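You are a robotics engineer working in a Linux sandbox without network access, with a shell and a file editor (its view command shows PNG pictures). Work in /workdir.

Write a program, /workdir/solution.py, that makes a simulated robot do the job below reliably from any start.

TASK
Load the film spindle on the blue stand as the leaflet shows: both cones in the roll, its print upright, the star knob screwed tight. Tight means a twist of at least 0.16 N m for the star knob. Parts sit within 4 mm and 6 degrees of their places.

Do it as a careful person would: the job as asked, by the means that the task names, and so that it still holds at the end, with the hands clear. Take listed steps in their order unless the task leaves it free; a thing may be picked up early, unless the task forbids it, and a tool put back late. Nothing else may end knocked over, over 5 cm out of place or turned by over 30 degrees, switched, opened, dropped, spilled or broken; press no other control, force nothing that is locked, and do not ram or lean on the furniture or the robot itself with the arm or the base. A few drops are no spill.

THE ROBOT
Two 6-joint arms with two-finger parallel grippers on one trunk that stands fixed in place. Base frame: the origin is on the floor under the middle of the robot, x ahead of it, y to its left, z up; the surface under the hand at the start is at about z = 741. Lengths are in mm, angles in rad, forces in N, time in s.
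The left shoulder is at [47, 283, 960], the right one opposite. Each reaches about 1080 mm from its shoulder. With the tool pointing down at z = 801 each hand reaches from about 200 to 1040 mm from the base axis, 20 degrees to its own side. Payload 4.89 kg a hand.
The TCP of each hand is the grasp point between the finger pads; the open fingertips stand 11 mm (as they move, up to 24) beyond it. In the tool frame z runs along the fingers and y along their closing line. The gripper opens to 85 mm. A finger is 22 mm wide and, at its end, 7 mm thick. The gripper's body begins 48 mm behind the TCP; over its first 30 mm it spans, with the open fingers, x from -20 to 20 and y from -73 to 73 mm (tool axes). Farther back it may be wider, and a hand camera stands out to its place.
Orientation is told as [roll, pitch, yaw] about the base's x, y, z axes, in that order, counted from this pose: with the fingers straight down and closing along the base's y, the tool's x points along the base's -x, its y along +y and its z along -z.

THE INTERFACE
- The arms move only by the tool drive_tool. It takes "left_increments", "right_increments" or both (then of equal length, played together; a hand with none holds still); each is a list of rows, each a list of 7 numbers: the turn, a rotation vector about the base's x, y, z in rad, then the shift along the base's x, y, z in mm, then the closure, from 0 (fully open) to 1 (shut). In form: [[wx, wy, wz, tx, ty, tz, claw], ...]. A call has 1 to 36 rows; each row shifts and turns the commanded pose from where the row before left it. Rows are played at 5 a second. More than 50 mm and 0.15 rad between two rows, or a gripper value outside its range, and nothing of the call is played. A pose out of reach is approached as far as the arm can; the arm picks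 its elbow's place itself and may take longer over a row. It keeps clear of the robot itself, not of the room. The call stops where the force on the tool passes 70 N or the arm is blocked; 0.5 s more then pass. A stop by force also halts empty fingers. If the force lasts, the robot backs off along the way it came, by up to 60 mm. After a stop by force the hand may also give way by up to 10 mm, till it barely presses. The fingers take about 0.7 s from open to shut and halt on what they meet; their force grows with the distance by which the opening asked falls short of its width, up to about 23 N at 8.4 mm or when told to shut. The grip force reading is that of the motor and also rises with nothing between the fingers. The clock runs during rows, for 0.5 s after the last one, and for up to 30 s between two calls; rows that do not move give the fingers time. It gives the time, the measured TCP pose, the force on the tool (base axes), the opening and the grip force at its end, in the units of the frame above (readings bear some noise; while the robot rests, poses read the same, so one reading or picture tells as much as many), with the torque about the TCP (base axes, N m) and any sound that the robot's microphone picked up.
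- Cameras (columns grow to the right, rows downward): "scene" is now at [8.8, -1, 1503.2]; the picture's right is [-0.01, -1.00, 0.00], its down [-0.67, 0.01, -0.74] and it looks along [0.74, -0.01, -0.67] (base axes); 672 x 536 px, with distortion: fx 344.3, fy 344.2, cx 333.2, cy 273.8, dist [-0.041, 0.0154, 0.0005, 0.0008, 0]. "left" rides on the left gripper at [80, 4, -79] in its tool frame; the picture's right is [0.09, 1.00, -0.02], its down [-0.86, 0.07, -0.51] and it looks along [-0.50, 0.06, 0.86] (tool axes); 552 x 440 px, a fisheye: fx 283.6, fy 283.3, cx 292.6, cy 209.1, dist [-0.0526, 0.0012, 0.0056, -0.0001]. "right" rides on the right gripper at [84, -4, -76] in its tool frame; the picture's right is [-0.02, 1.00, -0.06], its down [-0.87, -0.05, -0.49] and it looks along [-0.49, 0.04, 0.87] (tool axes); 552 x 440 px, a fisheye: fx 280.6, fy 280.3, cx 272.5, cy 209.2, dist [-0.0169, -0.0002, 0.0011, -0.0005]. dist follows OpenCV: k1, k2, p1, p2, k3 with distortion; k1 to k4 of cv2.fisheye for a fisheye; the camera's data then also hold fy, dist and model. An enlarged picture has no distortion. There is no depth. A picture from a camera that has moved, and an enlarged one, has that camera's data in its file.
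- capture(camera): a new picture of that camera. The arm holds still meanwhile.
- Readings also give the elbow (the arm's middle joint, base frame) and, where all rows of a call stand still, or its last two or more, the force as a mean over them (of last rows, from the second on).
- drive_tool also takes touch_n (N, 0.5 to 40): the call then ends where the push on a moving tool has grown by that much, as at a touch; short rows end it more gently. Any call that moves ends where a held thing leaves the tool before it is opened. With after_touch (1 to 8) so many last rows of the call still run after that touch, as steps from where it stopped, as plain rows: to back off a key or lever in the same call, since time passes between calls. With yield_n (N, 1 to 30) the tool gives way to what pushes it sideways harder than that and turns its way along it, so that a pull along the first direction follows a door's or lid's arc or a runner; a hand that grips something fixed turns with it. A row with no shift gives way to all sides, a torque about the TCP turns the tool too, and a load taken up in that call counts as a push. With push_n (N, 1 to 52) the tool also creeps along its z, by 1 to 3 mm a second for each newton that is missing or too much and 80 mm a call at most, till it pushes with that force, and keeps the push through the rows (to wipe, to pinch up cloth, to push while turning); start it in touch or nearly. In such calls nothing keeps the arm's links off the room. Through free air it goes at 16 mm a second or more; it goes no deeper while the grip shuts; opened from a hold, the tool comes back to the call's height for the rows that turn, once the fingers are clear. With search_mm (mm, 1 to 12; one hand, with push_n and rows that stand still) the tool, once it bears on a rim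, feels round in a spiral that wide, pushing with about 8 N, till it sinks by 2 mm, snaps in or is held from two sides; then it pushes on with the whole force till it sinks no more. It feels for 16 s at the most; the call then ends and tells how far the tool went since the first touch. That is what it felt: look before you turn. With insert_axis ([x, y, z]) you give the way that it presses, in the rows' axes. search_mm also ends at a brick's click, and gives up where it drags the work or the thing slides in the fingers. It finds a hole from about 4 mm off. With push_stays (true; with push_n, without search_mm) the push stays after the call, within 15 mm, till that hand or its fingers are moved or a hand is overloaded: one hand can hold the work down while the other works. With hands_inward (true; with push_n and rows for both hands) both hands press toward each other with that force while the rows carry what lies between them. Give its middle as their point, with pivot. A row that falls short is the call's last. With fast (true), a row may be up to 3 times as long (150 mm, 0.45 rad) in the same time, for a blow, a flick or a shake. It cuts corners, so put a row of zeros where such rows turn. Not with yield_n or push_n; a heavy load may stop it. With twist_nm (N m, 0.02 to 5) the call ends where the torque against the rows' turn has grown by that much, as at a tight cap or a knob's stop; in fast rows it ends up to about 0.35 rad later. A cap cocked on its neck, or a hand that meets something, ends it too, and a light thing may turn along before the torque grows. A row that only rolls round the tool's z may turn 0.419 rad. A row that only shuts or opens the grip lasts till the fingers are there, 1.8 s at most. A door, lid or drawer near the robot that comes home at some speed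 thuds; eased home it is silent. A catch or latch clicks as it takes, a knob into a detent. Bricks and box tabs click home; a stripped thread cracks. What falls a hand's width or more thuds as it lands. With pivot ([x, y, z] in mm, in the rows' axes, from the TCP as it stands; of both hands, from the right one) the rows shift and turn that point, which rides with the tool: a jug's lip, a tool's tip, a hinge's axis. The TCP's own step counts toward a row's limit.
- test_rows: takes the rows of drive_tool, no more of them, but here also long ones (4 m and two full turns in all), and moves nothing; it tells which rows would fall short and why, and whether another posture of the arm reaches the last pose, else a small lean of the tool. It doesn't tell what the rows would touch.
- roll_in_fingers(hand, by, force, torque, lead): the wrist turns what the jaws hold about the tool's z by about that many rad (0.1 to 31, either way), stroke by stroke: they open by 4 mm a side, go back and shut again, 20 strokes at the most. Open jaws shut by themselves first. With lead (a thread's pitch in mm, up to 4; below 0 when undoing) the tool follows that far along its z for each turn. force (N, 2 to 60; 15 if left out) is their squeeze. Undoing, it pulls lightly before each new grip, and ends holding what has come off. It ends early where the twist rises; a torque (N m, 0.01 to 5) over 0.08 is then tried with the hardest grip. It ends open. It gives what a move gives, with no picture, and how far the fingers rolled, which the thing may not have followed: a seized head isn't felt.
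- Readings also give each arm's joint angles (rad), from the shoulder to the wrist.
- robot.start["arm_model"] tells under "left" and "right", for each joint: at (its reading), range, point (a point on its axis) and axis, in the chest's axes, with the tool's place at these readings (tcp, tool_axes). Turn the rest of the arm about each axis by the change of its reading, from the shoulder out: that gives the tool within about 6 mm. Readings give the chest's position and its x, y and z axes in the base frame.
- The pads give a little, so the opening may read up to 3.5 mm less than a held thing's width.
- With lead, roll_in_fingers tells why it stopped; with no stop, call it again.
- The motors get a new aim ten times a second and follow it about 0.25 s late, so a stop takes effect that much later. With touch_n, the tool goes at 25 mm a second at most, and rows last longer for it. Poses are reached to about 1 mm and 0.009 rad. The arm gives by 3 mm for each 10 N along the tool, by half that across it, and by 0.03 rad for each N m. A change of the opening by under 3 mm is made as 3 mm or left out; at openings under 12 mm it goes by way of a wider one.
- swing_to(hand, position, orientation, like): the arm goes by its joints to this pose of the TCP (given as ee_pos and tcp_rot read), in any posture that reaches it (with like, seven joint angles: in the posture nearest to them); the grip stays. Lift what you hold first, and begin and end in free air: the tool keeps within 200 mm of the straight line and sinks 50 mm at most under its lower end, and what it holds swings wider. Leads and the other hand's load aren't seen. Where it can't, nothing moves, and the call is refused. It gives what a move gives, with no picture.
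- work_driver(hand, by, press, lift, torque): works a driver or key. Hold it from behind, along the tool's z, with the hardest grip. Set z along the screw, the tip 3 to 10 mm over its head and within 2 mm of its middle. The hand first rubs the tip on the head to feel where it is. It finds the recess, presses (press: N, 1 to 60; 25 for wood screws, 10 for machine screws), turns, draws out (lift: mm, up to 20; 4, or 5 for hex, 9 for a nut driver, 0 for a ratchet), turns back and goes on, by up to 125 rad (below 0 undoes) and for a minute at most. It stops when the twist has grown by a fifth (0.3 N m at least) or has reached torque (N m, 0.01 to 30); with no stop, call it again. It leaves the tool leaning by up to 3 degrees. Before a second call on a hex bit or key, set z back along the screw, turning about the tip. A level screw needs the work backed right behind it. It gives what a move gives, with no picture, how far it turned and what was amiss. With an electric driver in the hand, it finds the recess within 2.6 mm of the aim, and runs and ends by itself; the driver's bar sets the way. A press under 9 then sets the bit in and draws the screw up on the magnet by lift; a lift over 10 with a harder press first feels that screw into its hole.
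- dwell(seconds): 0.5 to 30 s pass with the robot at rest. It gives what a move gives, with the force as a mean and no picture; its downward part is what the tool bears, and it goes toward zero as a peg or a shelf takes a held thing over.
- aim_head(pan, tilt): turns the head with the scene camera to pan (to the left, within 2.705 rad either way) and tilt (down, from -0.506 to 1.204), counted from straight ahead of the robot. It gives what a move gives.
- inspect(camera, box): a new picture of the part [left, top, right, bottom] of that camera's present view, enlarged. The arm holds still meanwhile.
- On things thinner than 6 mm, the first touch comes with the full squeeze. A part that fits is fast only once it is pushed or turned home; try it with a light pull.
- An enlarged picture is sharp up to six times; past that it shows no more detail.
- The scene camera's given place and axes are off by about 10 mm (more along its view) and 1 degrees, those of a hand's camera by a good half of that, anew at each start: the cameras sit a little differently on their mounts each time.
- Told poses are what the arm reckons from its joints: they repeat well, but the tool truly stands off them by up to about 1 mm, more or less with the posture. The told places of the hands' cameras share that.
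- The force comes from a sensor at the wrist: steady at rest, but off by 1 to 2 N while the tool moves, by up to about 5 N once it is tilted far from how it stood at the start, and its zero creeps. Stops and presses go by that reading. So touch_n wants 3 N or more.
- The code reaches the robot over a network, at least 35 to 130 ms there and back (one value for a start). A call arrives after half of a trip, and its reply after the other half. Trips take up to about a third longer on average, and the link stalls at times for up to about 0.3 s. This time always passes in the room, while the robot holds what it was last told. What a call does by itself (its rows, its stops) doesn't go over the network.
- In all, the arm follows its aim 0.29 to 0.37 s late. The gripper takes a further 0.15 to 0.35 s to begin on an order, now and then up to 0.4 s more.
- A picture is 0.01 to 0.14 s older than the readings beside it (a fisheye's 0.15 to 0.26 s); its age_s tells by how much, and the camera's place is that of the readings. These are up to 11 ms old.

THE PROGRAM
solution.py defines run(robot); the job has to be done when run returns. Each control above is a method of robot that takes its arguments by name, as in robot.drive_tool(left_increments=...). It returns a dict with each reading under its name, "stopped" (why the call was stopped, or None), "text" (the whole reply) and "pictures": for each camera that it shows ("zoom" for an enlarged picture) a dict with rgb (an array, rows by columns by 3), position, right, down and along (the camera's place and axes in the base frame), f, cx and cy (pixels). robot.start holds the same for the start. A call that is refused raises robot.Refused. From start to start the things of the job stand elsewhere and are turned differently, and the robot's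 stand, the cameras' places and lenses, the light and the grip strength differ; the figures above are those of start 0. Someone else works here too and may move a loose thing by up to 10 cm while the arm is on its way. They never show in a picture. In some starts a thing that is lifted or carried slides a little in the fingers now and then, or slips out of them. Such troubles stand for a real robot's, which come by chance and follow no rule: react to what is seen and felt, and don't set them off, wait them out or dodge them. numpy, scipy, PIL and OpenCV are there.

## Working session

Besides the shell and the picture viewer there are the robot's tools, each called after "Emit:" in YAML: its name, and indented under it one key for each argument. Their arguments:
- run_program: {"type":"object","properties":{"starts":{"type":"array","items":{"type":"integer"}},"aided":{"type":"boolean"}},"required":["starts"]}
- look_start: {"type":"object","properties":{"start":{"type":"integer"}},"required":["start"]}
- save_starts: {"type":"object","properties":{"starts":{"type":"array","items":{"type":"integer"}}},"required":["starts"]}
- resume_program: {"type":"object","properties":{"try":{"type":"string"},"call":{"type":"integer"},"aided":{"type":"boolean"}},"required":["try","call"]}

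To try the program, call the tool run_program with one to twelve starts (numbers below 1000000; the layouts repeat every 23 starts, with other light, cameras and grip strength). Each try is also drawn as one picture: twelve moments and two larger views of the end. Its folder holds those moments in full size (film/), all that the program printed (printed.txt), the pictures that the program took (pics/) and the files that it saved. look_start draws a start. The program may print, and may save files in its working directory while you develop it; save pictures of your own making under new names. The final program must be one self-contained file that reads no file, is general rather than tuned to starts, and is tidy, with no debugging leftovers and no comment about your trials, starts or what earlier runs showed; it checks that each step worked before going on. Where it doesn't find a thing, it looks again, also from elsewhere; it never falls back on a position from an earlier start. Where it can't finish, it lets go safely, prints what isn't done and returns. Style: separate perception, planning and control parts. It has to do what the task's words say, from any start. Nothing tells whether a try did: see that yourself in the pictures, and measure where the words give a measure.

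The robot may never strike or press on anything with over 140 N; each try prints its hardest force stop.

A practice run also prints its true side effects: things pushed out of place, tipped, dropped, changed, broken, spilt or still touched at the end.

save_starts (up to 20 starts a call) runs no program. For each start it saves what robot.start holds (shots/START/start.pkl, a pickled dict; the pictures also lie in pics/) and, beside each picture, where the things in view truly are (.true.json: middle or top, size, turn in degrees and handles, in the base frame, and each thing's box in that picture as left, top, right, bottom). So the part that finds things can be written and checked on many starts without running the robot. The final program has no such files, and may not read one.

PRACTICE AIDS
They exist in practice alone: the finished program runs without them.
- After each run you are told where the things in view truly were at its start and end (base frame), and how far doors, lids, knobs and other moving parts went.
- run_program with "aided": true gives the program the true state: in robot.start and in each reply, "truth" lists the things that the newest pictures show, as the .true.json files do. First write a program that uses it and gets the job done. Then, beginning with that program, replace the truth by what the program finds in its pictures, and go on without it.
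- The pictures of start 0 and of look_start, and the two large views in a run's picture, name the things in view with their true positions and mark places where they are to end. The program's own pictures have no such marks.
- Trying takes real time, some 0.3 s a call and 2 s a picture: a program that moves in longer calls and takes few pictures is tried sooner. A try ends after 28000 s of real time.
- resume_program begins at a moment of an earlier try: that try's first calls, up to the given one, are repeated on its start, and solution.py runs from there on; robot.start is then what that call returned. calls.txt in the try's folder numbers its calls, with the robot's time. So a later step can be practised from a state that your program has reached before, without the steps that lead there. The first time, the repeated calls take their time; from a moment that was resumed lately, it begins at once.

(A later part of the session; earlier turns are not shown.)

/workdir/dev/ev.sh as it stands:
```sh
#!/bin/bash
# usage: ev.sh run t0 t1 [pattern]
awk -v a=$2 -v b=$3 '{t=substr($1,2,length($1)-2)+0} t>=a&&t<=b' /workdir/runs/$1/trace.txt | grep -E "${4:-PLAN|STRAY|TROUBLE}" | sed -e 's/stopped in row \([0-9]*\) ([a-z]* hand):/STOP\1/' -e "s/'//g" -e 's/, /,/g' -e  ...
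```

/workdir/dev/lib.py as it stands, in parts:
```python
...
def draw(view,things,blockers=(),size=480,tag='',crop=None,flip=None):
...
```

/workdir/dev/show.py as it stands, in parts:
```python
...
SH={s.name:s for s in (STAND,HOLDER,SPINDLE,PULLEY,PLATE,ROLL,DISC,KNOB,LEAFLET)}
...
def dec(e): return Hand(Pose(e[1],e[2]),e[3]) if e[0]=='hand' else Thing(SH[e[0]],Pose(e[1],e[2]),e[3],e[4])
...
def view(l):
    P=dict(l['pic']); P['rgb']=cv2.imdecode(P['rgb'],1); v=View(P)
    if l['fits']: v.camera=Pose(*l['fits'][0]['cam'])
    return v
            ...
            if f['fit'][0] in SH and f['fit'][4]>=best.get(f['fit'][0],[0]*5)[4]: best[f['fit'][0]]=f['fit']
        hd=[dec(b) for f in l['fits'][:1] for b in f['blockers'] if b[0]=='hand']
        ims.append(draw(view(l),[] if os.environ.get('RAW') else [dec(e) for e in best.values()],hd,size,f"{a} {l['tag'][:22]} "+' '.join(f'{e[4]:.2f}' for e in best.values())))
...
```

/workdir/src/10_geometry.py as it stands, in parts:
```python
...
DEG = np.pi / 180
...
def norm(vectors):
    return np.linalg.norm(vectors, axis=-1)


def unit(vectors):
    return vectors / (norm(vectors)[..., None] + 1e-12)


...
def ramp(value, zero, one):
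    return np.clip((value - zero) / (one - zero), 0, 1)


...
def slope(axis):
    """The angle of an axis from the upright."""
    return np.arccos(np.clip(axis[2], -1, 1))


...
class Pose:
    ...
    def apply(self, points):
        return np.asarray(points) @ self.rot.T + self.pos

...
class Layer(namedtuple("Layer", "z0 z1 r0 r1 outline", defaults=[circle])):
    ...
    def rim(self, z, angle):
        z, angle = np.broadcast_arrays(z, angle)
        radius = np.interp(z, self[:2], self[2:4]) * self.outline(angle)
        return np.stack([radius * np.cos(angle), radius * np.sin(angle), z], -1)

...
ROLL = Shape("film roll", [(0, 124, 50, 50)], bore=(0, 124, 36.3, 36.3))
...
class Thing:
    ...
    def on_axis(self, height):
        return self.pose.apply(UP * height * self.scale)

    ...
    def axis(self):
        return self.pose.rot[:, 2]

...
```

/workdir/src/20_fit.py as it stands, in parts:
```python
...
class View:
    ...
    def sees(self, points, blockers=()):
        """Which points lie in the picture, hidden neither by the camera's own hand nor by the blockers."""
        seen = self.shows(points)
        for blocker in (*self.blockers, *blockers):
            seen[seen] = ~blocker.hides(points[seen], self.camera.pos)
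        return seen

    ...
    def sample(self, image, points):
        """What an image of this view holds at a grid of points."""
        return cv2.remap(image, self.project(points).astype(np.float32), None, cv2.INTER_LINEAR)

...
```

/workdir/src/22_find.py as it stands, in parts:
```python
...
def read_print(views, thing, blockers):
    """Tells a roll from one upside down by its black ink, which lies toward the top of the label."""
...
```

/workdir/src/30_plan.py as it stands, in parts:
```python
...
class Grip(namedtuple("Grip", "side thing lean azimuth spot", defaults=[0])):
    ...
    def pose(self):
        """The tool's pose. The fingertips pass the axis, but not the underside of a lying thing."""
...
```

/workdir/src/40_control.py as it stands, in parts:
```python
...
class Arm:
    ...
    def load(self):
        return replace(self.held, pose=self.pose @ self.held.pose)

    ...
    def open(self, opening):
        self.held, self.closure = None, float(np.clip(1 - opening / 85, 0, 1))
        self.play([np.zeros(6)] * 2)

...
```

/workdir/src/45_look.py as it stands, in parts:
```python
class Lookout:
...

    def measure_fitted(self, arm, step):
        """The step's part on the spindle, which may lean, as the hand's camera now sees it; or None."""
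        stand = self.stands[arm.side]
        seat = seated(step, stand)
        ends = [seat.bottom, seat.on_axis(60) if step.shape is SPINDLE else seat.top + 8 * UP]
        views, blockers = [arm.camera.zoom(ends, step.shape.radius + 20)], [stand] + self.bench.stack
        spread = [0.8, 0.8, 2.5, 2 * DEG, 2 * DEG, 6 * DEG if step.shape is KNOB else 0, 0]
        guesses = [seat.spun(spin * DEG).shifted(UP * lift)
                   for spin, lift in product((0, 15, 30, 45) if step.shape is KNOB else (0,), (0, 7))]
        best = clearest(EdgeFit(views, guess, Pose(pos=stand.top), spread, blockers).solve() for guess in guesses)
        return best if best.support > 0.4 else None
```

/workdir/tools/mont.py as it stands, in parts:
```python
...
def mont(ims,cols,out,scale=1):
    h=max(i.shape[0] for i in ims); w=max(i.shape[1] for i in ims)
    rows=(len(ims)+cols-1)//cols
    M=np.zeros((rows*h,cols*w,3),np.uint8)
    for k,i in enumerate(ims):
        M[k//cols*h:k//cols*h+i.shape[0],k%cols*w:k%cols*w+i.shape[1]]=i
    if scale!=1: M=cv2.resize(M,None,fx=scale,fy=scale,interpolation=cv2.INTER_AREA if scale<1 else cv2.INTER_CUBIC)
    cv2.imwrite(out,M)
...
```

Emit:
run_program:
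  starts: [10,12,13,15,17,29]
  aided: true

```text
start 10: the program ran to its end; ended at 2038 s after 763 calls; force stops 0; side effects: fs spindle on the floor; fs roll on the floor; fs spindle was dropped, not set down; picture: runs/026_start10/film.png
truly, at the start (base frame, mm): spindle middle [914.0, 293.0, 841.0], turned 64.0 degrees; brass pulley middle [726.0, 308.0, 737.0], turned 140.0 degrees; side plate middle [739.0, 487.0, 750.0], turned -132.0 degrees; printed film roll middle [921.0, 2.0, 792.0], turned 134.0 degrees; side plate middle [882.0, -195.0, 750.0], turned -80.0 degrees; red brake disc middle [604.0, 135.0, 735.0], turned -72.0 degrees; star knob middle [719.0, -38.0, 742.0], turned 147.0 degrees
truly, at the end (base frame, mm): 
Trouble: FORCED DROP.
Trouble: FORCED DROP.
Trouble: FORCED DROP.
Trouble: FORCED DROP.
Trouble: the star knob slipped out of the fingers.
Trouble: the star knob slipped out of the fingers.
Trouble: FORCED DROP.
Trouble: the star knob is no longer where it was.
Trouble: FORCED DROP.
Trouble: FORCED DROP.
Trouble: FORCED DROP.
Trouble: FORCED DROP.
Trouble: FORCED DROP.
Trouble: FORCED DROP.
Trouble: the film roll does not show in the fingers.
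Trouble: the film roll slipped out of the fingers.
Trouble: the film roll is nowhere to be seen.
Trouble: the film roll is nowhere to be seen.
Trouble: the film roll is nowhere to be seen.
Trouble: the film roll is nowhere to be seen.
Trouble: the film roll is nowhere to be seen.
Trouble: the film roll is nowhere to be seen.

start 12: the program ran to its end; ended at 1849 s after 701 calls; force stops 0; side effects: fs roll on the floor; fs upper was dropped, not set down; fs spindle was dropped, not set down; fs roll was dropped, not set down; picture: runs/026_start12/film.png
truly, at the start (base frame, mm): spindle middle [879.0, 249.0, 860.0], turned 26.0 degrees; brass pulley middle [768.0, 216.0, 755.0], turned 152.0 degrees; side plate middle [705.0, 401.0, 768.0], turned 116.0 degrees; printed film roll middle [901.0, -135.0, 811.0], turned -146.0 degrees; side plate middle [711.0, -140.0, 768.0], turned -96.0 degrees; red brake disc middle [989.0, -9.0, 753.0], turned 55.0 degrees; star knob middle [589.0, 25.0, 759.0], turned -96.0 degrees; spindle holder middle [878.0, 249.0, 761.0], turned -65.0 degrees; loading stand middle [834.0, 36.0, 762.0], turned -49.0 degrees
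truly, at the end (base frame, mm): 
Trouble: the spindle slipped out of the fingers.
Trouble: the spindle slipped out of the fingers.
Trouble: the film roll is no longer where it was.
Trouble: the film roll slipped out of the fingers.
Trouble: the spindle slipped out of the fingers.
Trouble: FORCED DROP.
Trouble: the spindle slipped out of the fingers.
Trouble: FORCED DROP.
Trouble: FORCED DROP.
Trouble: the star knob is no longer where it was.
Trouble: FORCED DROP.
Trouble: FORCED DROP.
Trouble: FORCED DROP.
Trouble: the side plate slipped out of the fingers.
Trouble: FORCED DROP.
Trouble: FORCED DROP.
Trouble: the film roll has swung in the fingers.
Trouble: FORCED DROP.
Trouble: the film roll slipped out of the fingers.
Trouble: the film roll is nowhere to be seen.
Trouble: the film roll is nowhere to be seen.
Trouble: the film roll is nowhere to be seen.
Trouble: the film roll is nowhere to be seen.
Trouble: the film roll is nowhere to be seen.
Trouble: the film roll is nowhere to be seen.

start 13: the program ran to its end; ended at 1326 s after 542 calls; force stops 0; side effects: fs spindle was dropped, not set down; fs upper was dropped, not set down; fs roll was dropped, not set down; picture: runs/026_start13/film.png
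truly, at the start (base frame, mm): spindle middle [934.0, 165.0, 849.0], turned -101.0 degrees; brass pulley middle [761.0, 233.0, 745.0], turned -120.0 degrees; side plate middle [675.0, 352.0, 757.0], turned -165.0 degrees; printed film roll middle [922.0, -125.0, 800.0], turned 146.0 degrees; side plate middle [694.0, -323.0, 757.0], turned -96.0 degrees; red brake disc middle [800.0, -124.0, 743.0], turned 178.0 degrees; star knob middle [695.0, -126.0, 749.0], turned -96.0 degrees; loading stand middle [707.0, 67.0, 752.0], turned -120.0 degrees
truly, at the end (base frame, mm): spindle middle [711.0, 65.0, 851.0], turned -120.0 degrees; brass pulley middle [761.0, 233.0, 745.0], turned -120.0 degrees; side plate middle [667.0, 358.0, 757.0], turned -142.0 degrees; printed film roll middle [1283.0, -226.0, 783.0], turned -178.0 degrees; side plate middle [693.0, -277.0, 761.0], turned 153.0 degrees; red brake disc middle [853.0, -134.0, 743.0], turned -163.0 degrees; star knob middle [731.0, -301.0, 749.0], turned 152.0 degrees; loading stand middle [707.0, 67.0, 752.0], turned -120.0 degrees
Trouble: FORCED DROP.
Trouble: FORCED DROP.
Trouble: FORCED DROP.
Trouble: FORCED DROP.
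Trouble: FORCED DROP.
Trouble: FORCED DROP.
Trouble: FORCED DROP.
Trouble: FORCED DROP.
Trouble: FORCED DROP.
Trouble: FORCED DROP.
Trouble: the film roll is no longer where it was.
Trouble: FORCED DROP.
Trouble: the film roll has swung in the fingers.
Trouble: FORCED DROP.
Trouble: the film roll has swung in the fingers.
Trouble: FORCED DROP.
Trouble: FORCED DROP.

start 15: the program ran to its end; ended at 3834 s after 1370 calls; force stops 0; side effects: fs roll on the floor; fs brake on the floor; fs spindle was dropped, not set down; fs upper was dropped, not set down; picture: runs/026_start15/film.png
truly, at the start (base frame, mm): spindle middle [878.0, 215.0, 840.0], turned -101.0 degrees; brass pulley middle [987.0, 12.0, 738.0], turned -5.0 degrees; side plate middle [840.0, 413.0, 751.0], turned -118.0 degrees; printed film roll middle [905.0, -227.0, 793.0], turned 160.0 degrees; side plate middle [717.0, -331.0, 751.0], turned -61.0 degrees; red brake disc middle [600.0, 165.0, 736.0], turned -76.0 degrees; star knob middle [597.0, -163.0, 743.0], turned -26.0 degrees; loading stand middle [739.0, -10.0, 746.0], turned -67.0 degrees
truly, at the end (base frame, mm): spindle middle [778.0, -161.0, 748.0], turned -92.0 degrees; brass pulley middle [987.0, 12.0, 738.0], turned -5.0 degrees; side plate middle [839.0, 413.0, 751.0], turned -117.0 degrees; printed film roll middle [-334.0, 1192.0, 41.0], turned 115.0 degrees; side plate middle [773.0, -366.0, 751.0], turned -7.0 degrees; red brake disc middle [397.0, -98.0, -4.0], turned -102.0 degrees; star knob middle [884.0, -166.0, 752.0], turned -85.0 degrees; spindle holder middle [878.0, 215.0, 745.0], turned -100.0 degrees
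Trouble: FORCED DROP.
Trouble: FORCED DROP.
Trouble: FORCED DROP.
Trouble: the star knob is no longer where it was.
Trouble: FORCED DROP.
Trouble: the star knob does not show in the fingers.
Trouble: the star knob slipped out of the fingers.
Trouble: the star knob has swung in the fingers.
Trouble: FORCED DROP.
Trouble: FORCED DROP.
Trouble: no arm can bring the star knob to the stand.
Trouble: no arm can bring the star knob to the stand.
Trouble: FORCED DROP.
Trouble: FORCED DROP.
Trouble: FORCED DROP.
Trouble: FORCED DROP.
Trouble: the film roll is nowhere to be seen.
Trouble: the film roll is nowhere to be seen.
Trouble: the film roll is nowhere to be seen.
Trouble: the film roll is nowhere to be seen.
Trouble: the film roll is nowhere to be seen.
Trouble: the film roll is nowhere to be seen.
Trouble: the film roll is nowhere to be seen.
Trouble: the film roll is nowhere to be seen.

start 17: the program ran to its end; ended at 1616 s after 618 calls; force stops 0; side effects: fs roll on the floor; fs spindle was dropped, not set down; picture: runs/026_start17/film.png
truly, at the start (base frame, mm): spindle middle [923.0, 127.0, 846.0], turned 82.0 degrees; brass pulley middle [685.0, 115.0, 739.0], turned -128.0 degrees; side plate middle [645.0, 289.0, 752.0], turned -119.0 degrees; printed film roll middle [876.0, -329.0, 796.0], turned -51.0 degrees; side plate middle [687.0, -318.0, 752.0], turned -120.0 degrees; red brake disc middle [577.0, -8.0, 737.0], turned -97.0 degrees; star knob middle [909.0, -132.0, 744.0], turned 103.0 degrees
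truly, at the end (base frame, mm): spindle middle [780.0, -20.0, 847.0], turned -16.0 degrees; brass pulley middle [685.0, 115.0, 739.0], turned -128.0 degrees; side plate middle [645.0, 289.0, 752.0], turned -119.0 degrees; printed film roll middle [-536.0, -1763.0, 44.0], turned 64.0 degrees; side plate middle [722.0, -222.0, 752.0], turned -131.0 degrees; red brake disc middle [577.0, -8.0, 737.0], turned -97.0 degrees; star knob middle [824.0, -259.0, 744.0], turned 126.0 degrees
Trouble: FORCED DROP.
Trouble: FORCED DROP.
Trouble: FORCED DROP.
Trouble: the star knob is no longer where it was.
Trouble: FORCED DROP.
Trouble: no arm can bring the star knob to the stand.
Trouble: no arm can bring the star knob to the stand.
Trouble: no arm can bring the star knob to the stand.
Trouble: no arm can bring the star knob to the stand.
Trouble: no arm can bring the star knob to the stand.
Trouble: no arm can bring the star knob to the stand.
Trouble: no arm can bring the star knob to the stand.
Trouble: FORCED DROP.
Trouble: FORCED DROP.
Trouble: FORCED DROP.
Trouble: the film roll is nowhere to be seen.
Trouble: the film roll is nowhere to be seen.
Trouble: the film roll is nowhere to be seen.
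Trouble: the film roll is nowhere to be seen.
Trouble: the film roll is nowhere to be seen.
Trouble: the film roll is nowhere to be seen.
Trouble: the film roll is nowhere to be seen.
Trouble: the film roll is nowhere to be seen.
Trouble: the film roll is nowhere to be seen.

start 29: the program ran to its end; ended at 1548 s after 595 calls; force stops 0; side effects: fs upper was dropped, not set down; fs roll was dropped, not set down; fs spindle was dropped, not set down; picture: runs/026_start29/film.png
truly, at the start (base frame, mm): spindle middle [856.0, 94.0, 852.0], turned -78.0 degrees; brass pulley middle [654.0, 104.0, 747.0], turned 145.0 degrees; side plate middle [729.0, 358.0, 760.0], turned -20.0 degrees; printed film roll middle [904.0, -254.0, 803.0], turned -143.0 degrees; side plate middle [694.0, -397.0, 760.0], turned -84.0 degrees; red brake disc middle [701.0, -210.0, 745.0], turned -157.0 degrees; star knob middle [619.0, -198.0, 751.0], turned 174.0 degrees; loading stand middle [735.0, -22.0, 754.0], turned -147.0 degrees
truly, at the end (base frame, mm): spindle middle [734.0, -22.0, 854.0], turned -57.0 degrees; brass pulley middle [654.0, 104.0, 747.0], turned 145.0 degrees; side plate middle [729.0, 358.0, 760.0], turned -20.0 degrees; printed film roll middle [679.0, -220.0, 807.0], turned -87.0 degrees; side plate middle [769.0, -381.0, 760.0], turned 108.0 degrees; red brake disc middle [623.0, -247.0, 745.0], turned 179.0 degrees; star knob middle [578.0, -268.0, 755.0], turned 150.0 degrees; loading stand middle [735.0, -22.0, 754.0], turned -147.0 degrees; film spindle leaflet middle [1156.0, -80.0, 884.0], turned -98.0 degrees; spindle holder middle [858.0, 95.0, 753.0], turned -75.0 degrees
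Trouble: FORCED DROP.
Trouble: FORCED DROP.
Trouble: FORCED DROP.
Trouble: FORCED DROP.
Trouble: FORCED DROP.
Trouble: FORCED DROP.
Trouble: FORCED DROP.
Trouble: FORCED DROP.
Trouble: FORCED DROP.
Trouble: FORCED DROP.
Trouble: FORCED DROP.
Trouble: FORCED DROP.
Trouble: the film roll has swung in the fingers.
Trouble: FORCED DROP.
Trouble: the film roll has swung in the fingers.
Trouble: FORCED DROP.
```

```bash
cd /workdir && for s in 10 12 15; do echo == $s; W=150 dev/ev.sh 026_start$s 0 9999 . | grep -B2 -E "slipped|does not show|knob has swung" | grep -v "^--" | cut -c1-150; done
```

```text
== 10
[722] mv take<fetch r 3 p [630.5,381.6,756.3] r [0.003,-0.73,1.045] F [1.7,-0.5,3.3] Tz 0.23 w 39.7 
[724] mv travel<set_down r 33 p [631.1,377.6,998.0] r [-0.001,-0.726,1.049] F [1.1,-0.1,2.1] Tz 0.16 w 0.0 STOP9 the thud
[724] TROUBLE the knob slipped out of the fingers
[836] mv put_on r 7 p [801.2,125.1,996.6] r [-0.005,-0.747,0.004] F [0.6,0.0,-1.0] Tz -0.04 w 39.2 
[839] mv put_on r 18 p [856.6,-186.6,864.3] r [-0.005,-0.747,0.005] F [0.5,1.6,2.9] Tz -0.06 w 13.6 STOP15 th 
[839] TROUBLE the knob slipped out of the fingers
[1475] fit 144 measure_load<start_on roll sup 0.10 at [811.3 123.2 958.4] slope 1.3>129 d [2.5 -1.3 -2.4]
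[1475] fit 144 measure_load<start_on roll sup 0.27 at [820.4 135.1 950.4] slope 10.1>-136 d [11.6 10.6 -10.4]
[1475] TROUBLE the roll does not show in the fingers
[1482] fit 147 measure_load<set_down roll sup 0.08 at [683.1 17.2 818.7] slope 0.6>109 d [0.8 -1.3 -0.1]
[1482] fit 147 measure_load<set_down roll sup 0.16 at [681.6 16.3 800.3] slope 1.8>42 d [-0.7 -2.2 -18.4]
[1482] TROUBLE the roll does not show in the fingers
[1526] mv take<fetch l 3 p [683.5,50.0,852.8] r [0.007,-0.731,-0.267] F [0.6,-1.1,4.0] Tz 0.04 w 21.6 
[1529] mv travel<start_on l 17 p [773.2,131.3,1085.3] r [-0.002,-0.73,-0.262] F [-0.4,0.1,0.4] Tz 0.03 w 0.0 STOP12 the thud
[1529] TROUBLE the roll slipped out of the fingers
== 12
[78] mv take<fetch l 3 p [872.4,251.3,860.4] r [-0.003,-0.728,-0.262] F [-0.8,-0.7,-0.1] Tz 0.03 w 13.3 
[82] mv travel<start_on l 24 p [826.2,39.5,1090.3] r [0.005,-0.735,0.033] F [-0.9,0.1,-0.6] Tz 0.02 w 0.0 STOP15 the thud
[82] TROUBLE the spindle slipped out of the fingers
[136] mv take<fetch r 3 p [817.4,-12.3,797.6] r [-0.257,-0.216,1.416] F [-0.1,0.0,1.4] Tz -0.05 w 13.3 
[139] mv travel<set_down r 25 p [816.7,-26.6,1033.4] r [-0.242,-0.206,1.421] F [-0.3,-0.4,1.2] Tz -0.02 w 0.0 STOP10 th thud
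[139] TROUBLE the spindle slipped out of the fingers
[232] mv take<fetch r 3 p [888.6,-173.2,871.7] r [-0.003,-0.346,-0.258] F [0.0,0.3,1.8] Tz 0.05 w 19.6 
[234] mv travel<set_down r 33 p [888.9,-174.3,1069.6] r [0.0,-0.344,-0.258] F [0.4,-1.0,0.4] Tz 0.04 w 0.0 STOP7 the thud
[234] TROUBLE the roll slipped out of the fingers
[278] mv take<fetch r 3 p [880.4,-56.9,780.2] r [-0.428,0.909,-2.409] F [-2.1,1.3,1.5] Tz -0.27 w 13.3 
[280] mv travel<start_on r 36 p [880.5,-56.7,947.9] r [-0.426,0.908,-2.409] F [-1.9,1.6,1.4] Tz -0.36 w 0.0 STOP5 the 
[280] TROUBLE the spindle slipped out of the fingers
[420] mv travel<set_down r 20 p [800.2,-351.4,913.1] r [-0.003,0.844,-1.572] F [-2.0,1.9,-1.2] Tz -0.26 w 13.3 
[423] mv set_down<fetch r 30 {touch_n: 7} p [800.5,-351.9,855.7] r [-0.005,0.838,-1.573] F [-1.9,2.6,0.6] Tz -0.26 w 0.0 STOP12 th thud
[423] TROUBLE the spindle slipped out of the fingers
[1063] mv take<fetch r 3 p [769.4,-285.3,801.9] r [-0.007,-0.347,0.004] F [0.0,-0.7,-0.1] Tz 0.04 w 39.6 
[1064] mv travel<start_on r 21 p [769.4,-285.1,921.5] r [-0.007,-0.347,0.004] F [0.9,-1.3,0.0] Tz 0.06 w 0.0 STOP5 the 
[1064] TROUBLE the plate slipped out of the fingers
[1358] mv take<fetch l 3 p [596.3,68.5,813.1] r [0.0,0.85,-2.62] F [-1.4,-0.5,-0.8] Tz 0.0 w 20.0 
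[1363] mv travel<start_on l 32 p [734.4,72.6,1130.0] r [0.398,-0.03,-1.62] F [-0.4,-0.2,-1.0] Tz 0.02 w 0.0 STOP21 the thud
[1363] TROUBLE the roll slipped out of the fingers
== 15
[865] fit 92 measure_load<set_down knob sup 0.03 at [790.2 -159.8 778.7] slope 2.6>-170 yaw -106.1 | err [-24.2 -13.9 -149.2] tilt 7 dyaw -0.1 d [-0.1
[865] fit 92 measure_load<set_down knob sup 0.15 at [789. -160.2 776.7] slope 25.3>-152 yaw -106.4 | err [-28.8 -16.2 -152.2] tilt 7 dyaw -0.4 d [-1.3
[865] TROUBLE the knob does not show in the fingers
[1050] PLAN detour 114 knob sup 0.65 at [737.4 -11.9 948.7] slope 0.1>-177 yaw -58.3 -> 0.5 right knob lean 42 az 45 spot 0 to knob at [668. -190. 733
[1058] mv travel<set_down r 17 p [663.2,-191.6,830.4] r [-0.006,-0.778,0.52] F [-1.9,1.3,0.6] Tz -0.24 w 0.0 STOP16 th 
[1058] TROUBLE the knob slipped out of the fingers
[1161] fit 127 measure_load<start_on knob sup 0.78 at [746.6 -3.4 963.3] slope 45.8>-136 yaw 133.2 d [0.3 0.6 0.2]
[1161] fit 127 measure_axis<start_on red disc at [739.1 -9.9 920.7] slope 0.0>0 d [0. 0. 0.]
[1161] TROUBLE the knob has swung in the fingers
```

```bash
cd /workdir && for f in runs/0*_start*/printed.txt; do n=$(grep -ci "slipped" $f); d=$(dirname $f); t=$(grep -cE "mv take.* 3 p" $d/trace.txt 2>/dev/null); [ "$n" -gt 0 ] && echo -n "$(basename $d):$n "; done; echo; python3 - <<'EOF'
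import pickle,glob,numpy as np
for d in sorted(glob.glob('/workdir/runs/02[3456]_start*')):
    L=pickle.load(open(d+'/log.pkl','rb')); f=[l['state'][l['cam']+'_gripper_force'] for l in L if l['tag'].startswith('measure_load')]
    print(d[-11:],np.round(np.median(f),1),end=' | ')
EOF
echo; grep -n -m3 "left the tool" runs/026_start12/calls.txt | cut -c1-400; dev/ev.sh 026_start12 80 560 | cut -c1-210
```

```text
021_start10:1 021_start17:2 021_start36:1 021_start7:1 022_start38:1 022_start40:1 022_start76:1 023_start1:2 023_start3:1 023_start8:1 025_start7:1 025_start9:2 026_start10:3 026_start12:7 026_start15:1 
/023_start0 22.6 | /023_start1 20.6 | 023_start14 41.7 | 023_start16 26.8 | 023_start18 27.7 | 023_start19 39.9 | /023_start2 27.8 | /023_start3 32.7 | /023_start4 21.8 | /023_start5 39.8 | /023_start8 38.6 | /024_start1 20.6 | /024_start5 40.0 | 025_start11 27.8 | /025_start6 37.7 | /025_start7 29.8 | /025_start9 40.9 | 026_start10 21.8 | 026_start12 30.8 | 026_start13 22.8 | 026_start15 39.8 | 026_start17 19.7 | 026_start29 25.7 | 
[82] TROUBLE the spindle slipped out of the fingers
[106] STRAY [19,20] [823.4 -5.7 774.1] spindle~ sup 0.60 at [804.6 -119.6 752.8] slope 78.1>81 yaw 139.7 | err [-0.4 0.1 -1. ] tilt 102 dyaw -23.3
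[106] PLAN fitting 20 spindle~ sup 0.60 at [804.6 -119.6 752.8] slope 78.1>81 yaw 139.7 None
[106] PLAN detour 20 spindle~ sup 0.60 at [804.6 -119.6 752.8] slope 78.1>81 yaw 139.7 -> 9.1 right spindle lean -90 az 96 spot 0 to spindle at [800. -256.9 760.4] slope 90.0>-90 yaw 0.0 az 90
[139] TROUBLE the spindle slipped out of the fingers
[160] STRAY [24,25] [908.5 -22.3 760.7] spindle~ sup 0.60 at [829.6 -143.1 754. ] slope 85.1>60 yaw -153.5 | err [-0.7 0.7 -0.1] tilt 95 dyaw -30.5
[160] PLAN fitting 25 spindle~ sup 0.60 at [829.6 -143.1 754. ] slope 85.1>60 yaw -153.5 None
[160] PLAN detour 25 spindle~ sup 0.60 at [829.6 -143.1 754. ] slope 85.1>60 yaw -153.5 None
[160] PLAN detour 25 spindle~ sup 0.60 at [829.6 -143.1 754. ] slope 85.1>60 yaw -153.5 None
[160] PLAN detour 25 spindle~ sup 0.60 at [829.6 -143.1 754. ] slope 85.1>60 yaw -153.5 None
[160] PLAN detour 25 spindle~ sup 0.60 at [829.6 -143.1 754. ] slope 85.1>60 yaw -153.5 None
[160] PLAN detour 25 roll~ sup 0.72 at [899.5 -136.9 748.7] slope 0.4>43 -> 6.7 right roll~ lean 20 az -15 spot 1 to roll~ at [800. -298.2 798.5] slope 90.0>-90 az -90
[182] TROUBLE the roll is no longer where it was
[199] STRAY [29,30] [881.3 -54.3 762.5] spindle~ sup 0.52 at [831.9 -142. 751.5] slope 86.0>58 yaw 103.9 | err [4.3 0.3 -4.3] tilt 95 dyaw -43.1
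[199] PLAN fitting 30 spindle~ sup 0.52 at [831.9 -142. 751.5] slope 86.0>58 yaw 103.9 None
[199] PLAN detour 30 spindle~ sup 0.52 at [831.9 -142. 751.5] slope 86.0>58 yaw 103.9 None
[199] PLAN detour 30 spindle~ sup 0.52 at [831.9 -142. 751.5] slope 86.0>58 yaw 103.9 None
[199] PLAN detour 30 spindle~ sup 0.52 at [831.9 -142. 751.5] slope 86.0>58 yaw 103.9 None
[199] PLAN detour 30 spindle~ sup 0.52 at [831.9 -142. 751.5] slope 86.0>58 yaw 103.9 None
[199] PLAN detour 30 roll~ sup 0.72 at [899.5 -136.9 748.7] slope 0.4>41 -> 6.7 right roll~ lean 20 az -15 spot 1 to roll~ at [800. -298.2 798.5] slope 90.0>-90 az -90
[234] TROUBLE the roll slipped out of the fingers
[254] STRAY [35,36] [886.3 -54.7 758.3] spindle~ sup 0.55 at [829.8 -142.5 749.6] slope 83.5>60 yaw -77.5 | err [-0.6 1. -1.7] tilt 95 dyaw -44.5
[254] PLAN fitting 36 spindle~ sup 0.55 at [829.8 -142.5 749.6] slope 83.5>60 yaw -77.5 -> 9.4 right spindle lean 42 az -135 spot 0 to spindle at [833.7 36.5 757.6] slope 0.0>0 yaw 41.2 az -21
[280] TROUBLE the spindle slipped out of the fingers
[306] STRAY [40,41] [878.1 -41.7 760.7] spindle~ sup 0.60 at [819.9 -136.2 753.2] slope 84.6>61 yaw -114.8 | err [-1.1 0.5 -0.2] tilt 95 dyaw 28.2
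[306] PLAN fitting 41 spindle~ sup 0.60 at [819.9 -136.2 753.2] slope 84.6>61 yaw -114.8 -> 9.0 right spindle lean 42 az -134 spot 0 to spindle at [833.7 36.5 757.6] slope 0.0>0 yaw 41.2 az 31
[348] TROUBLE ---- STARTED ON OK spindle
[364] TROUBLE FORCED DROP
[387] STRAY [47,48] [877.1 -317. 760.7] spindle~ sup 0.59 at [912.7 -205.2 755.1] slope 88.3>-106 yaw 147.9
[387] PLAN fitting 48 spindle~ sup 0.59 at [912.7 -205.2 755.1] slope 88.3>-106 yaw 147.9 None
[387] PLAN detour 48 spindle~ sup 0.59 at [912.7 -205.2 755.1] slope 88.3>-106 yaw 147.9 -> 7.0 right spindle~ lean 42 az -106 spot 0 to spindle~ at [800. -226.9 760.4] slope 90.0>-90 yaw -0.0 az -90
[423] TROUBLE the spindle slipped out of the fingers
[447] STRAY [52,53] [786.9 -340.2 760.7] spindle~ sup 0.61 at [793.2 -226.9 754.4] slope 88.1>-90 yaw -98.2
[447] PLAN fitting 53 spindle~ sup 0.61 at [793.2 -226.9 754.4] slope 88.1>-90 yaw -98.2 -> 2.0 right spindle lean 42 az 90 spot 0 to spindle at [833.7 36.5 757.6] slope 0.0>0 yaw 41.2 az 33
[506] PLAN fitting 59 knob sup 0.98 at [587.6 31. 748.7] slope 0.0>122 yaw 22.6 -> 0.4 left knob lean 20 az -15 spot 0 to knob at [833.7 36.5 949.5] slope 0.0>0 yaw 41.2 az -15
[534] TROUBLE ---- STARTED ON OK knob
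[548] TROUBLE FORCED DROP
```

```bash
cd /workdir/dev && python3 - <<'EOF'
from show import *
L=load('026_start12'); ims=[]
print([(t['name'],t['tilt']) for t in L[0]['truth'] if 'roll' in t['name']])
for i,l in enumerate(L[:34]):
    F=[f for f in l['fits'] if 'roll' in f['fit'][0] and f['fit'][4]>0.45]
    if F:
        t=dec(F[0]['fit']); v=view(l); r=read_print([v],t,[]); print(i,l['cam'],l['tag'],r.shape is ROLL,[(x['tilt']) for x in l['truth'] or [] if 'roll' in x['name']])
        v2=v; im=draw(v,[t],[],320,str(i),crop=1.5); ims.append(im)
mont(ims,6,'/workdir/my/m1.png')
for i,l in enumerate(L):
    if 'plan' in l and i<60: print(i,[e[0] for e in l['plan']['loose'] if 'roll' in e[0]],end=' ')
EOF
```

```text
[('printed film roll', 0)]
2 scene table_views<overlook True [0]
14 scene table_views<locate True [0]
18 scene table_views<locate True [0]
23 scene table_views<locate False [0]
26 right confirm<fetch True [0]
28 scene table_views<locate False [0]
31 right confirm<fetch False [0]
32 right measure_loose<take True [0]
14 ['film roll'] 20 ['film roll'] 25 ['film roll~'] 30 ['film roll~'] 36 [] 41 [] 48 [] 53 [] 59 [] 
```

View /workdir/my/m1.png

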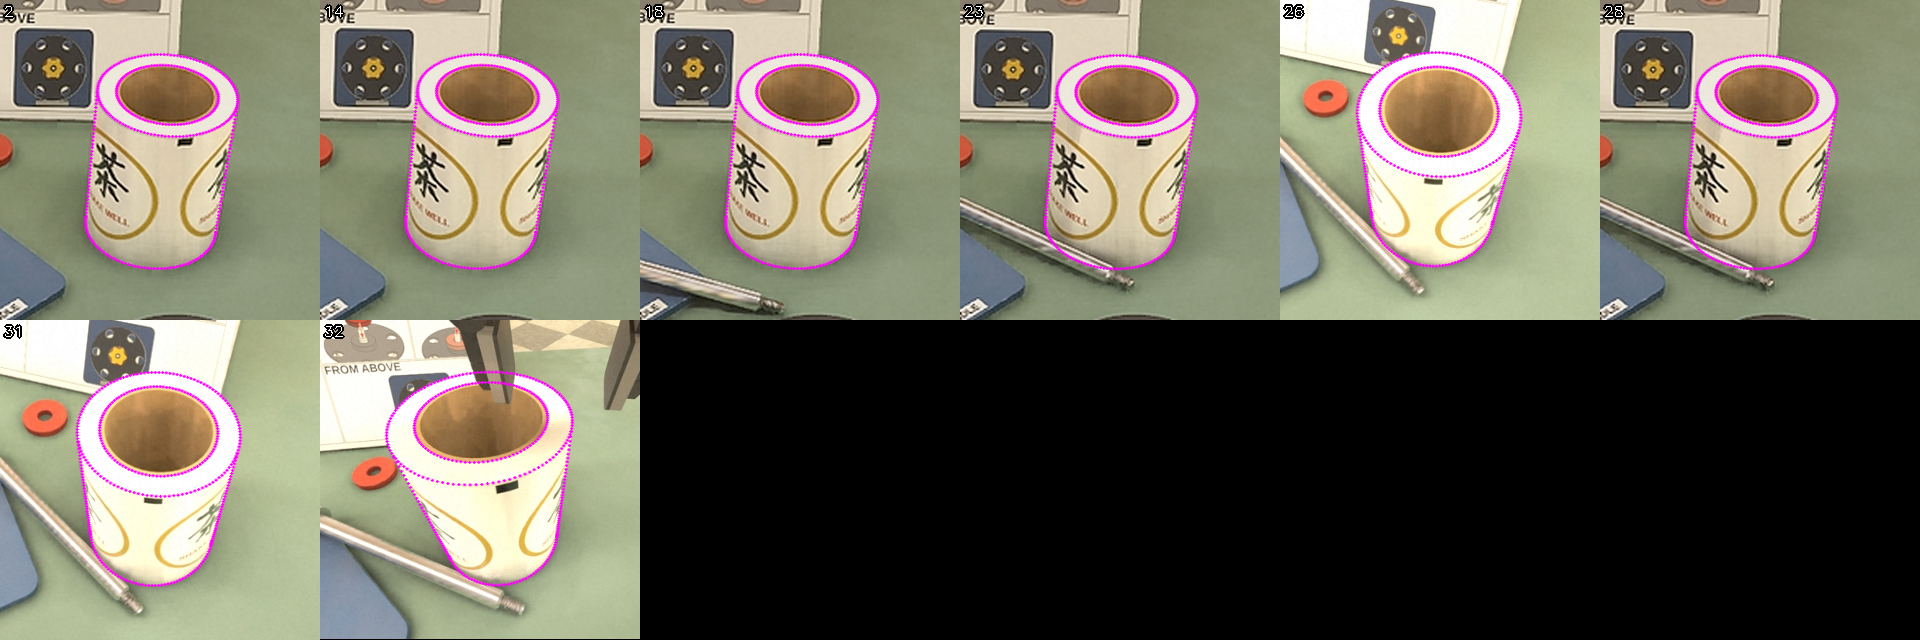

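```bash
cd /workdir/dev && cat > t24.py <<'EOF'
from show import *
out=[]
for d in sorted(glob.glob('/workdir/runs/02[3456]_start*')):
    L=load(d+'/log.pkl'); seen=[]
    for i,l in enumerate(L):
        F=[f for f in l['fits'] if 'roll' in f['fit'][0] and f['fit'][4]>0.5]
        if not F or l['tag'].startswith(('measure_l','measure_f')): continue
        f=max(F,key=lambda f:f['fit'][4]); t=dec(f['fit']); v=view(l); v.blockers=[dec(b) for b in f['blockers'] if b[0]=='hand']
        key=np.append(t.middle,v.camera.pos)
        if any(norm(key-k)<8 for k in seen) and '026_start12' not in d: continue
        seen.append(key); t=t if t.axis[2]>0 else t.inverted
        angles, heights = np.meshgrid(np.arange(360) * DEG, np.arange(0.5, ROLL.height))
        wall = t.pose.apply(ROLL.layers[0].rim(heights, angles) * t.scale); outward=unit(wall[0]-t.on_axis(heights[0,0]))
        facing=np.sum(outward*unit(v.camera.pos-wall),-1); vis=v.sees(wall.reshape(-1,3),[dec(b) for b in f['blockers'] if b[0]!='hand' and b[0] in SH]).reshape(facing.shape)
        k=180-int(facing[62].argmax()); out.append((d[-11:].replace('start',''),i,round(slope(t.axis)/DEG),*[np.roll(a,k,1)[:,100:260] for a in (v.sample(v.picture['rgb'],wall),(facing*vis).astype(np.float32))]))
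pickle.dump(out,open('/workdir/my/walls.pkl','wb')); print(len(out))
ims=[]
for n,i,s,im,f in out[::max(1,len(out)//72)][:72]:
    im=np.ascontiguousarray((im*(f>0.35)[...,None])[::-1,:,::-1]); cv2.putText(im,f'{n[-6:]}:{i} {s}',(2,12),0,0.4,(255,0,255),1); ims.append(im)
mont(ims,12,'/workdir/my/m1.png')
EOF
python3 t24.py
```

```text
152
```

View /workdir/my/m1.png

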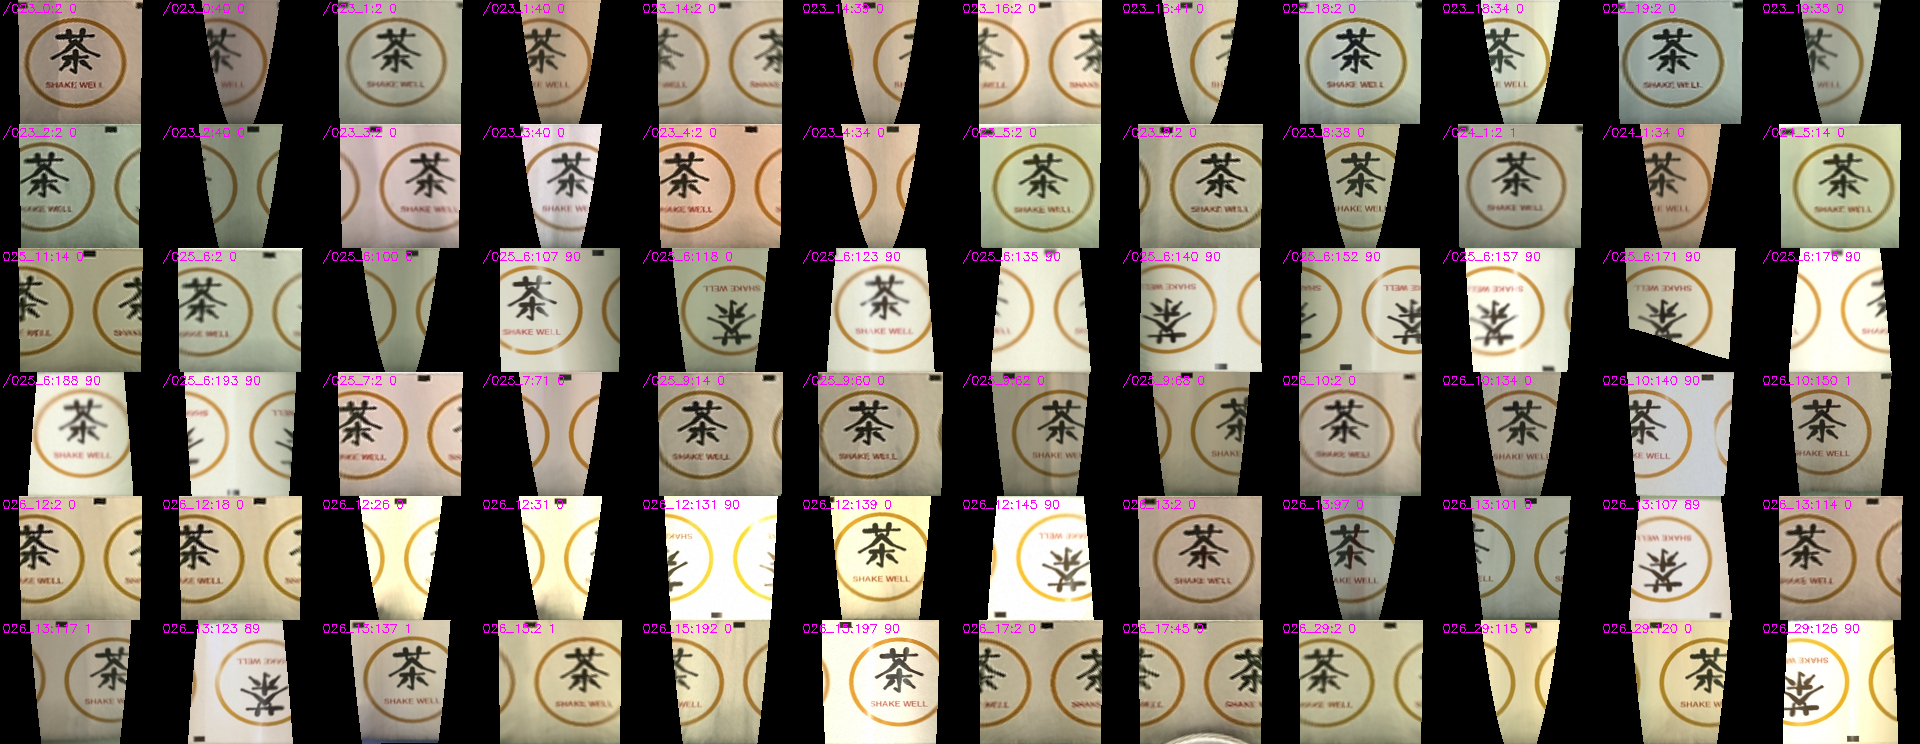

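```bash
cd /workdir/dev && cat > t25.py <<'EOF'
from show import *
out=pickle.load(open('/workdir/my/walls.pkl','rb')); R=[]
for n,i,s,im,f in out:
    red=im[...,0].astype(np.float32)+1; seen=f>0.3; seen&=seen[::-1]
    ink=ramp(red/cv2.morphologyEx(red,cv2.MORPH_CLOSE,np.ones((1,21))),0.8,0.5)
    ch=[np.sum((ink*seen)[::k][76:99]) for k in (1,-1)]; mk=[cv2.blur(ink*(f>0.25),(9,4))[::k][115:122].max() for k in (1,-1)]
    R.append((ch[0]-ch[1]+100*(mk[0]-mk[1]),n,i,s,np.round(ch),np.round(mk,2)))
for r in sorted(R,key=lambda r:abs(r[0]))[:12]: print(r)
print([(r[1],r[2],round(r[0])) for r in R if r[0]<0 and r[3]<10])
EOF
python3 t25.py | sed 's/np.float32//g;s/, dtype=float32//g;s/array//g'
```

```text
((-71.59158), '/025_6', 141, 90, ([ 2., 47.]), ([0.  , 0.26]))
((93.20004), '026_12', 26, 0, ([8., 0.]), ([1.  , 0.15]))
((98.361015), '/025_6', 135, 90, ([6., 0.]), ([0.92, 0.  ]))
((98.75173), '026_29', 115, 0, ([33., 34.]), ([1., 0.]))
((101.80371), '/023_4', 34, 0, ([17., 16.]), ([1., 0.]))
((102.32239), '/025_6', 100, 0, ([20., 17.]), ([1., 0.]))
((105.6925), '/025_7', 71, 0, ([18., 13.]), ([1., 0.]))
((107.612175), '026_12', 31, 0, ([8., 0.]), ([1.  , 0.01]))
((108.94772), '/023_2', 40, 0, ([54., 45.]), ([1., 0.]))
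((123.98213), '026_29', 135, 0, ([57., 33.]), ([1., 0.]))
((126.04124), '026_29', 150, 0, ([72., 46.]), ([1., 0.]))
((126.439156), '025_11', 60, 0, ([40., 13.]), ([1., 0.]))
[('/025_6', 117, -353), ('/025_6', 118, -252), ('/025_6', 119, -330)]
```

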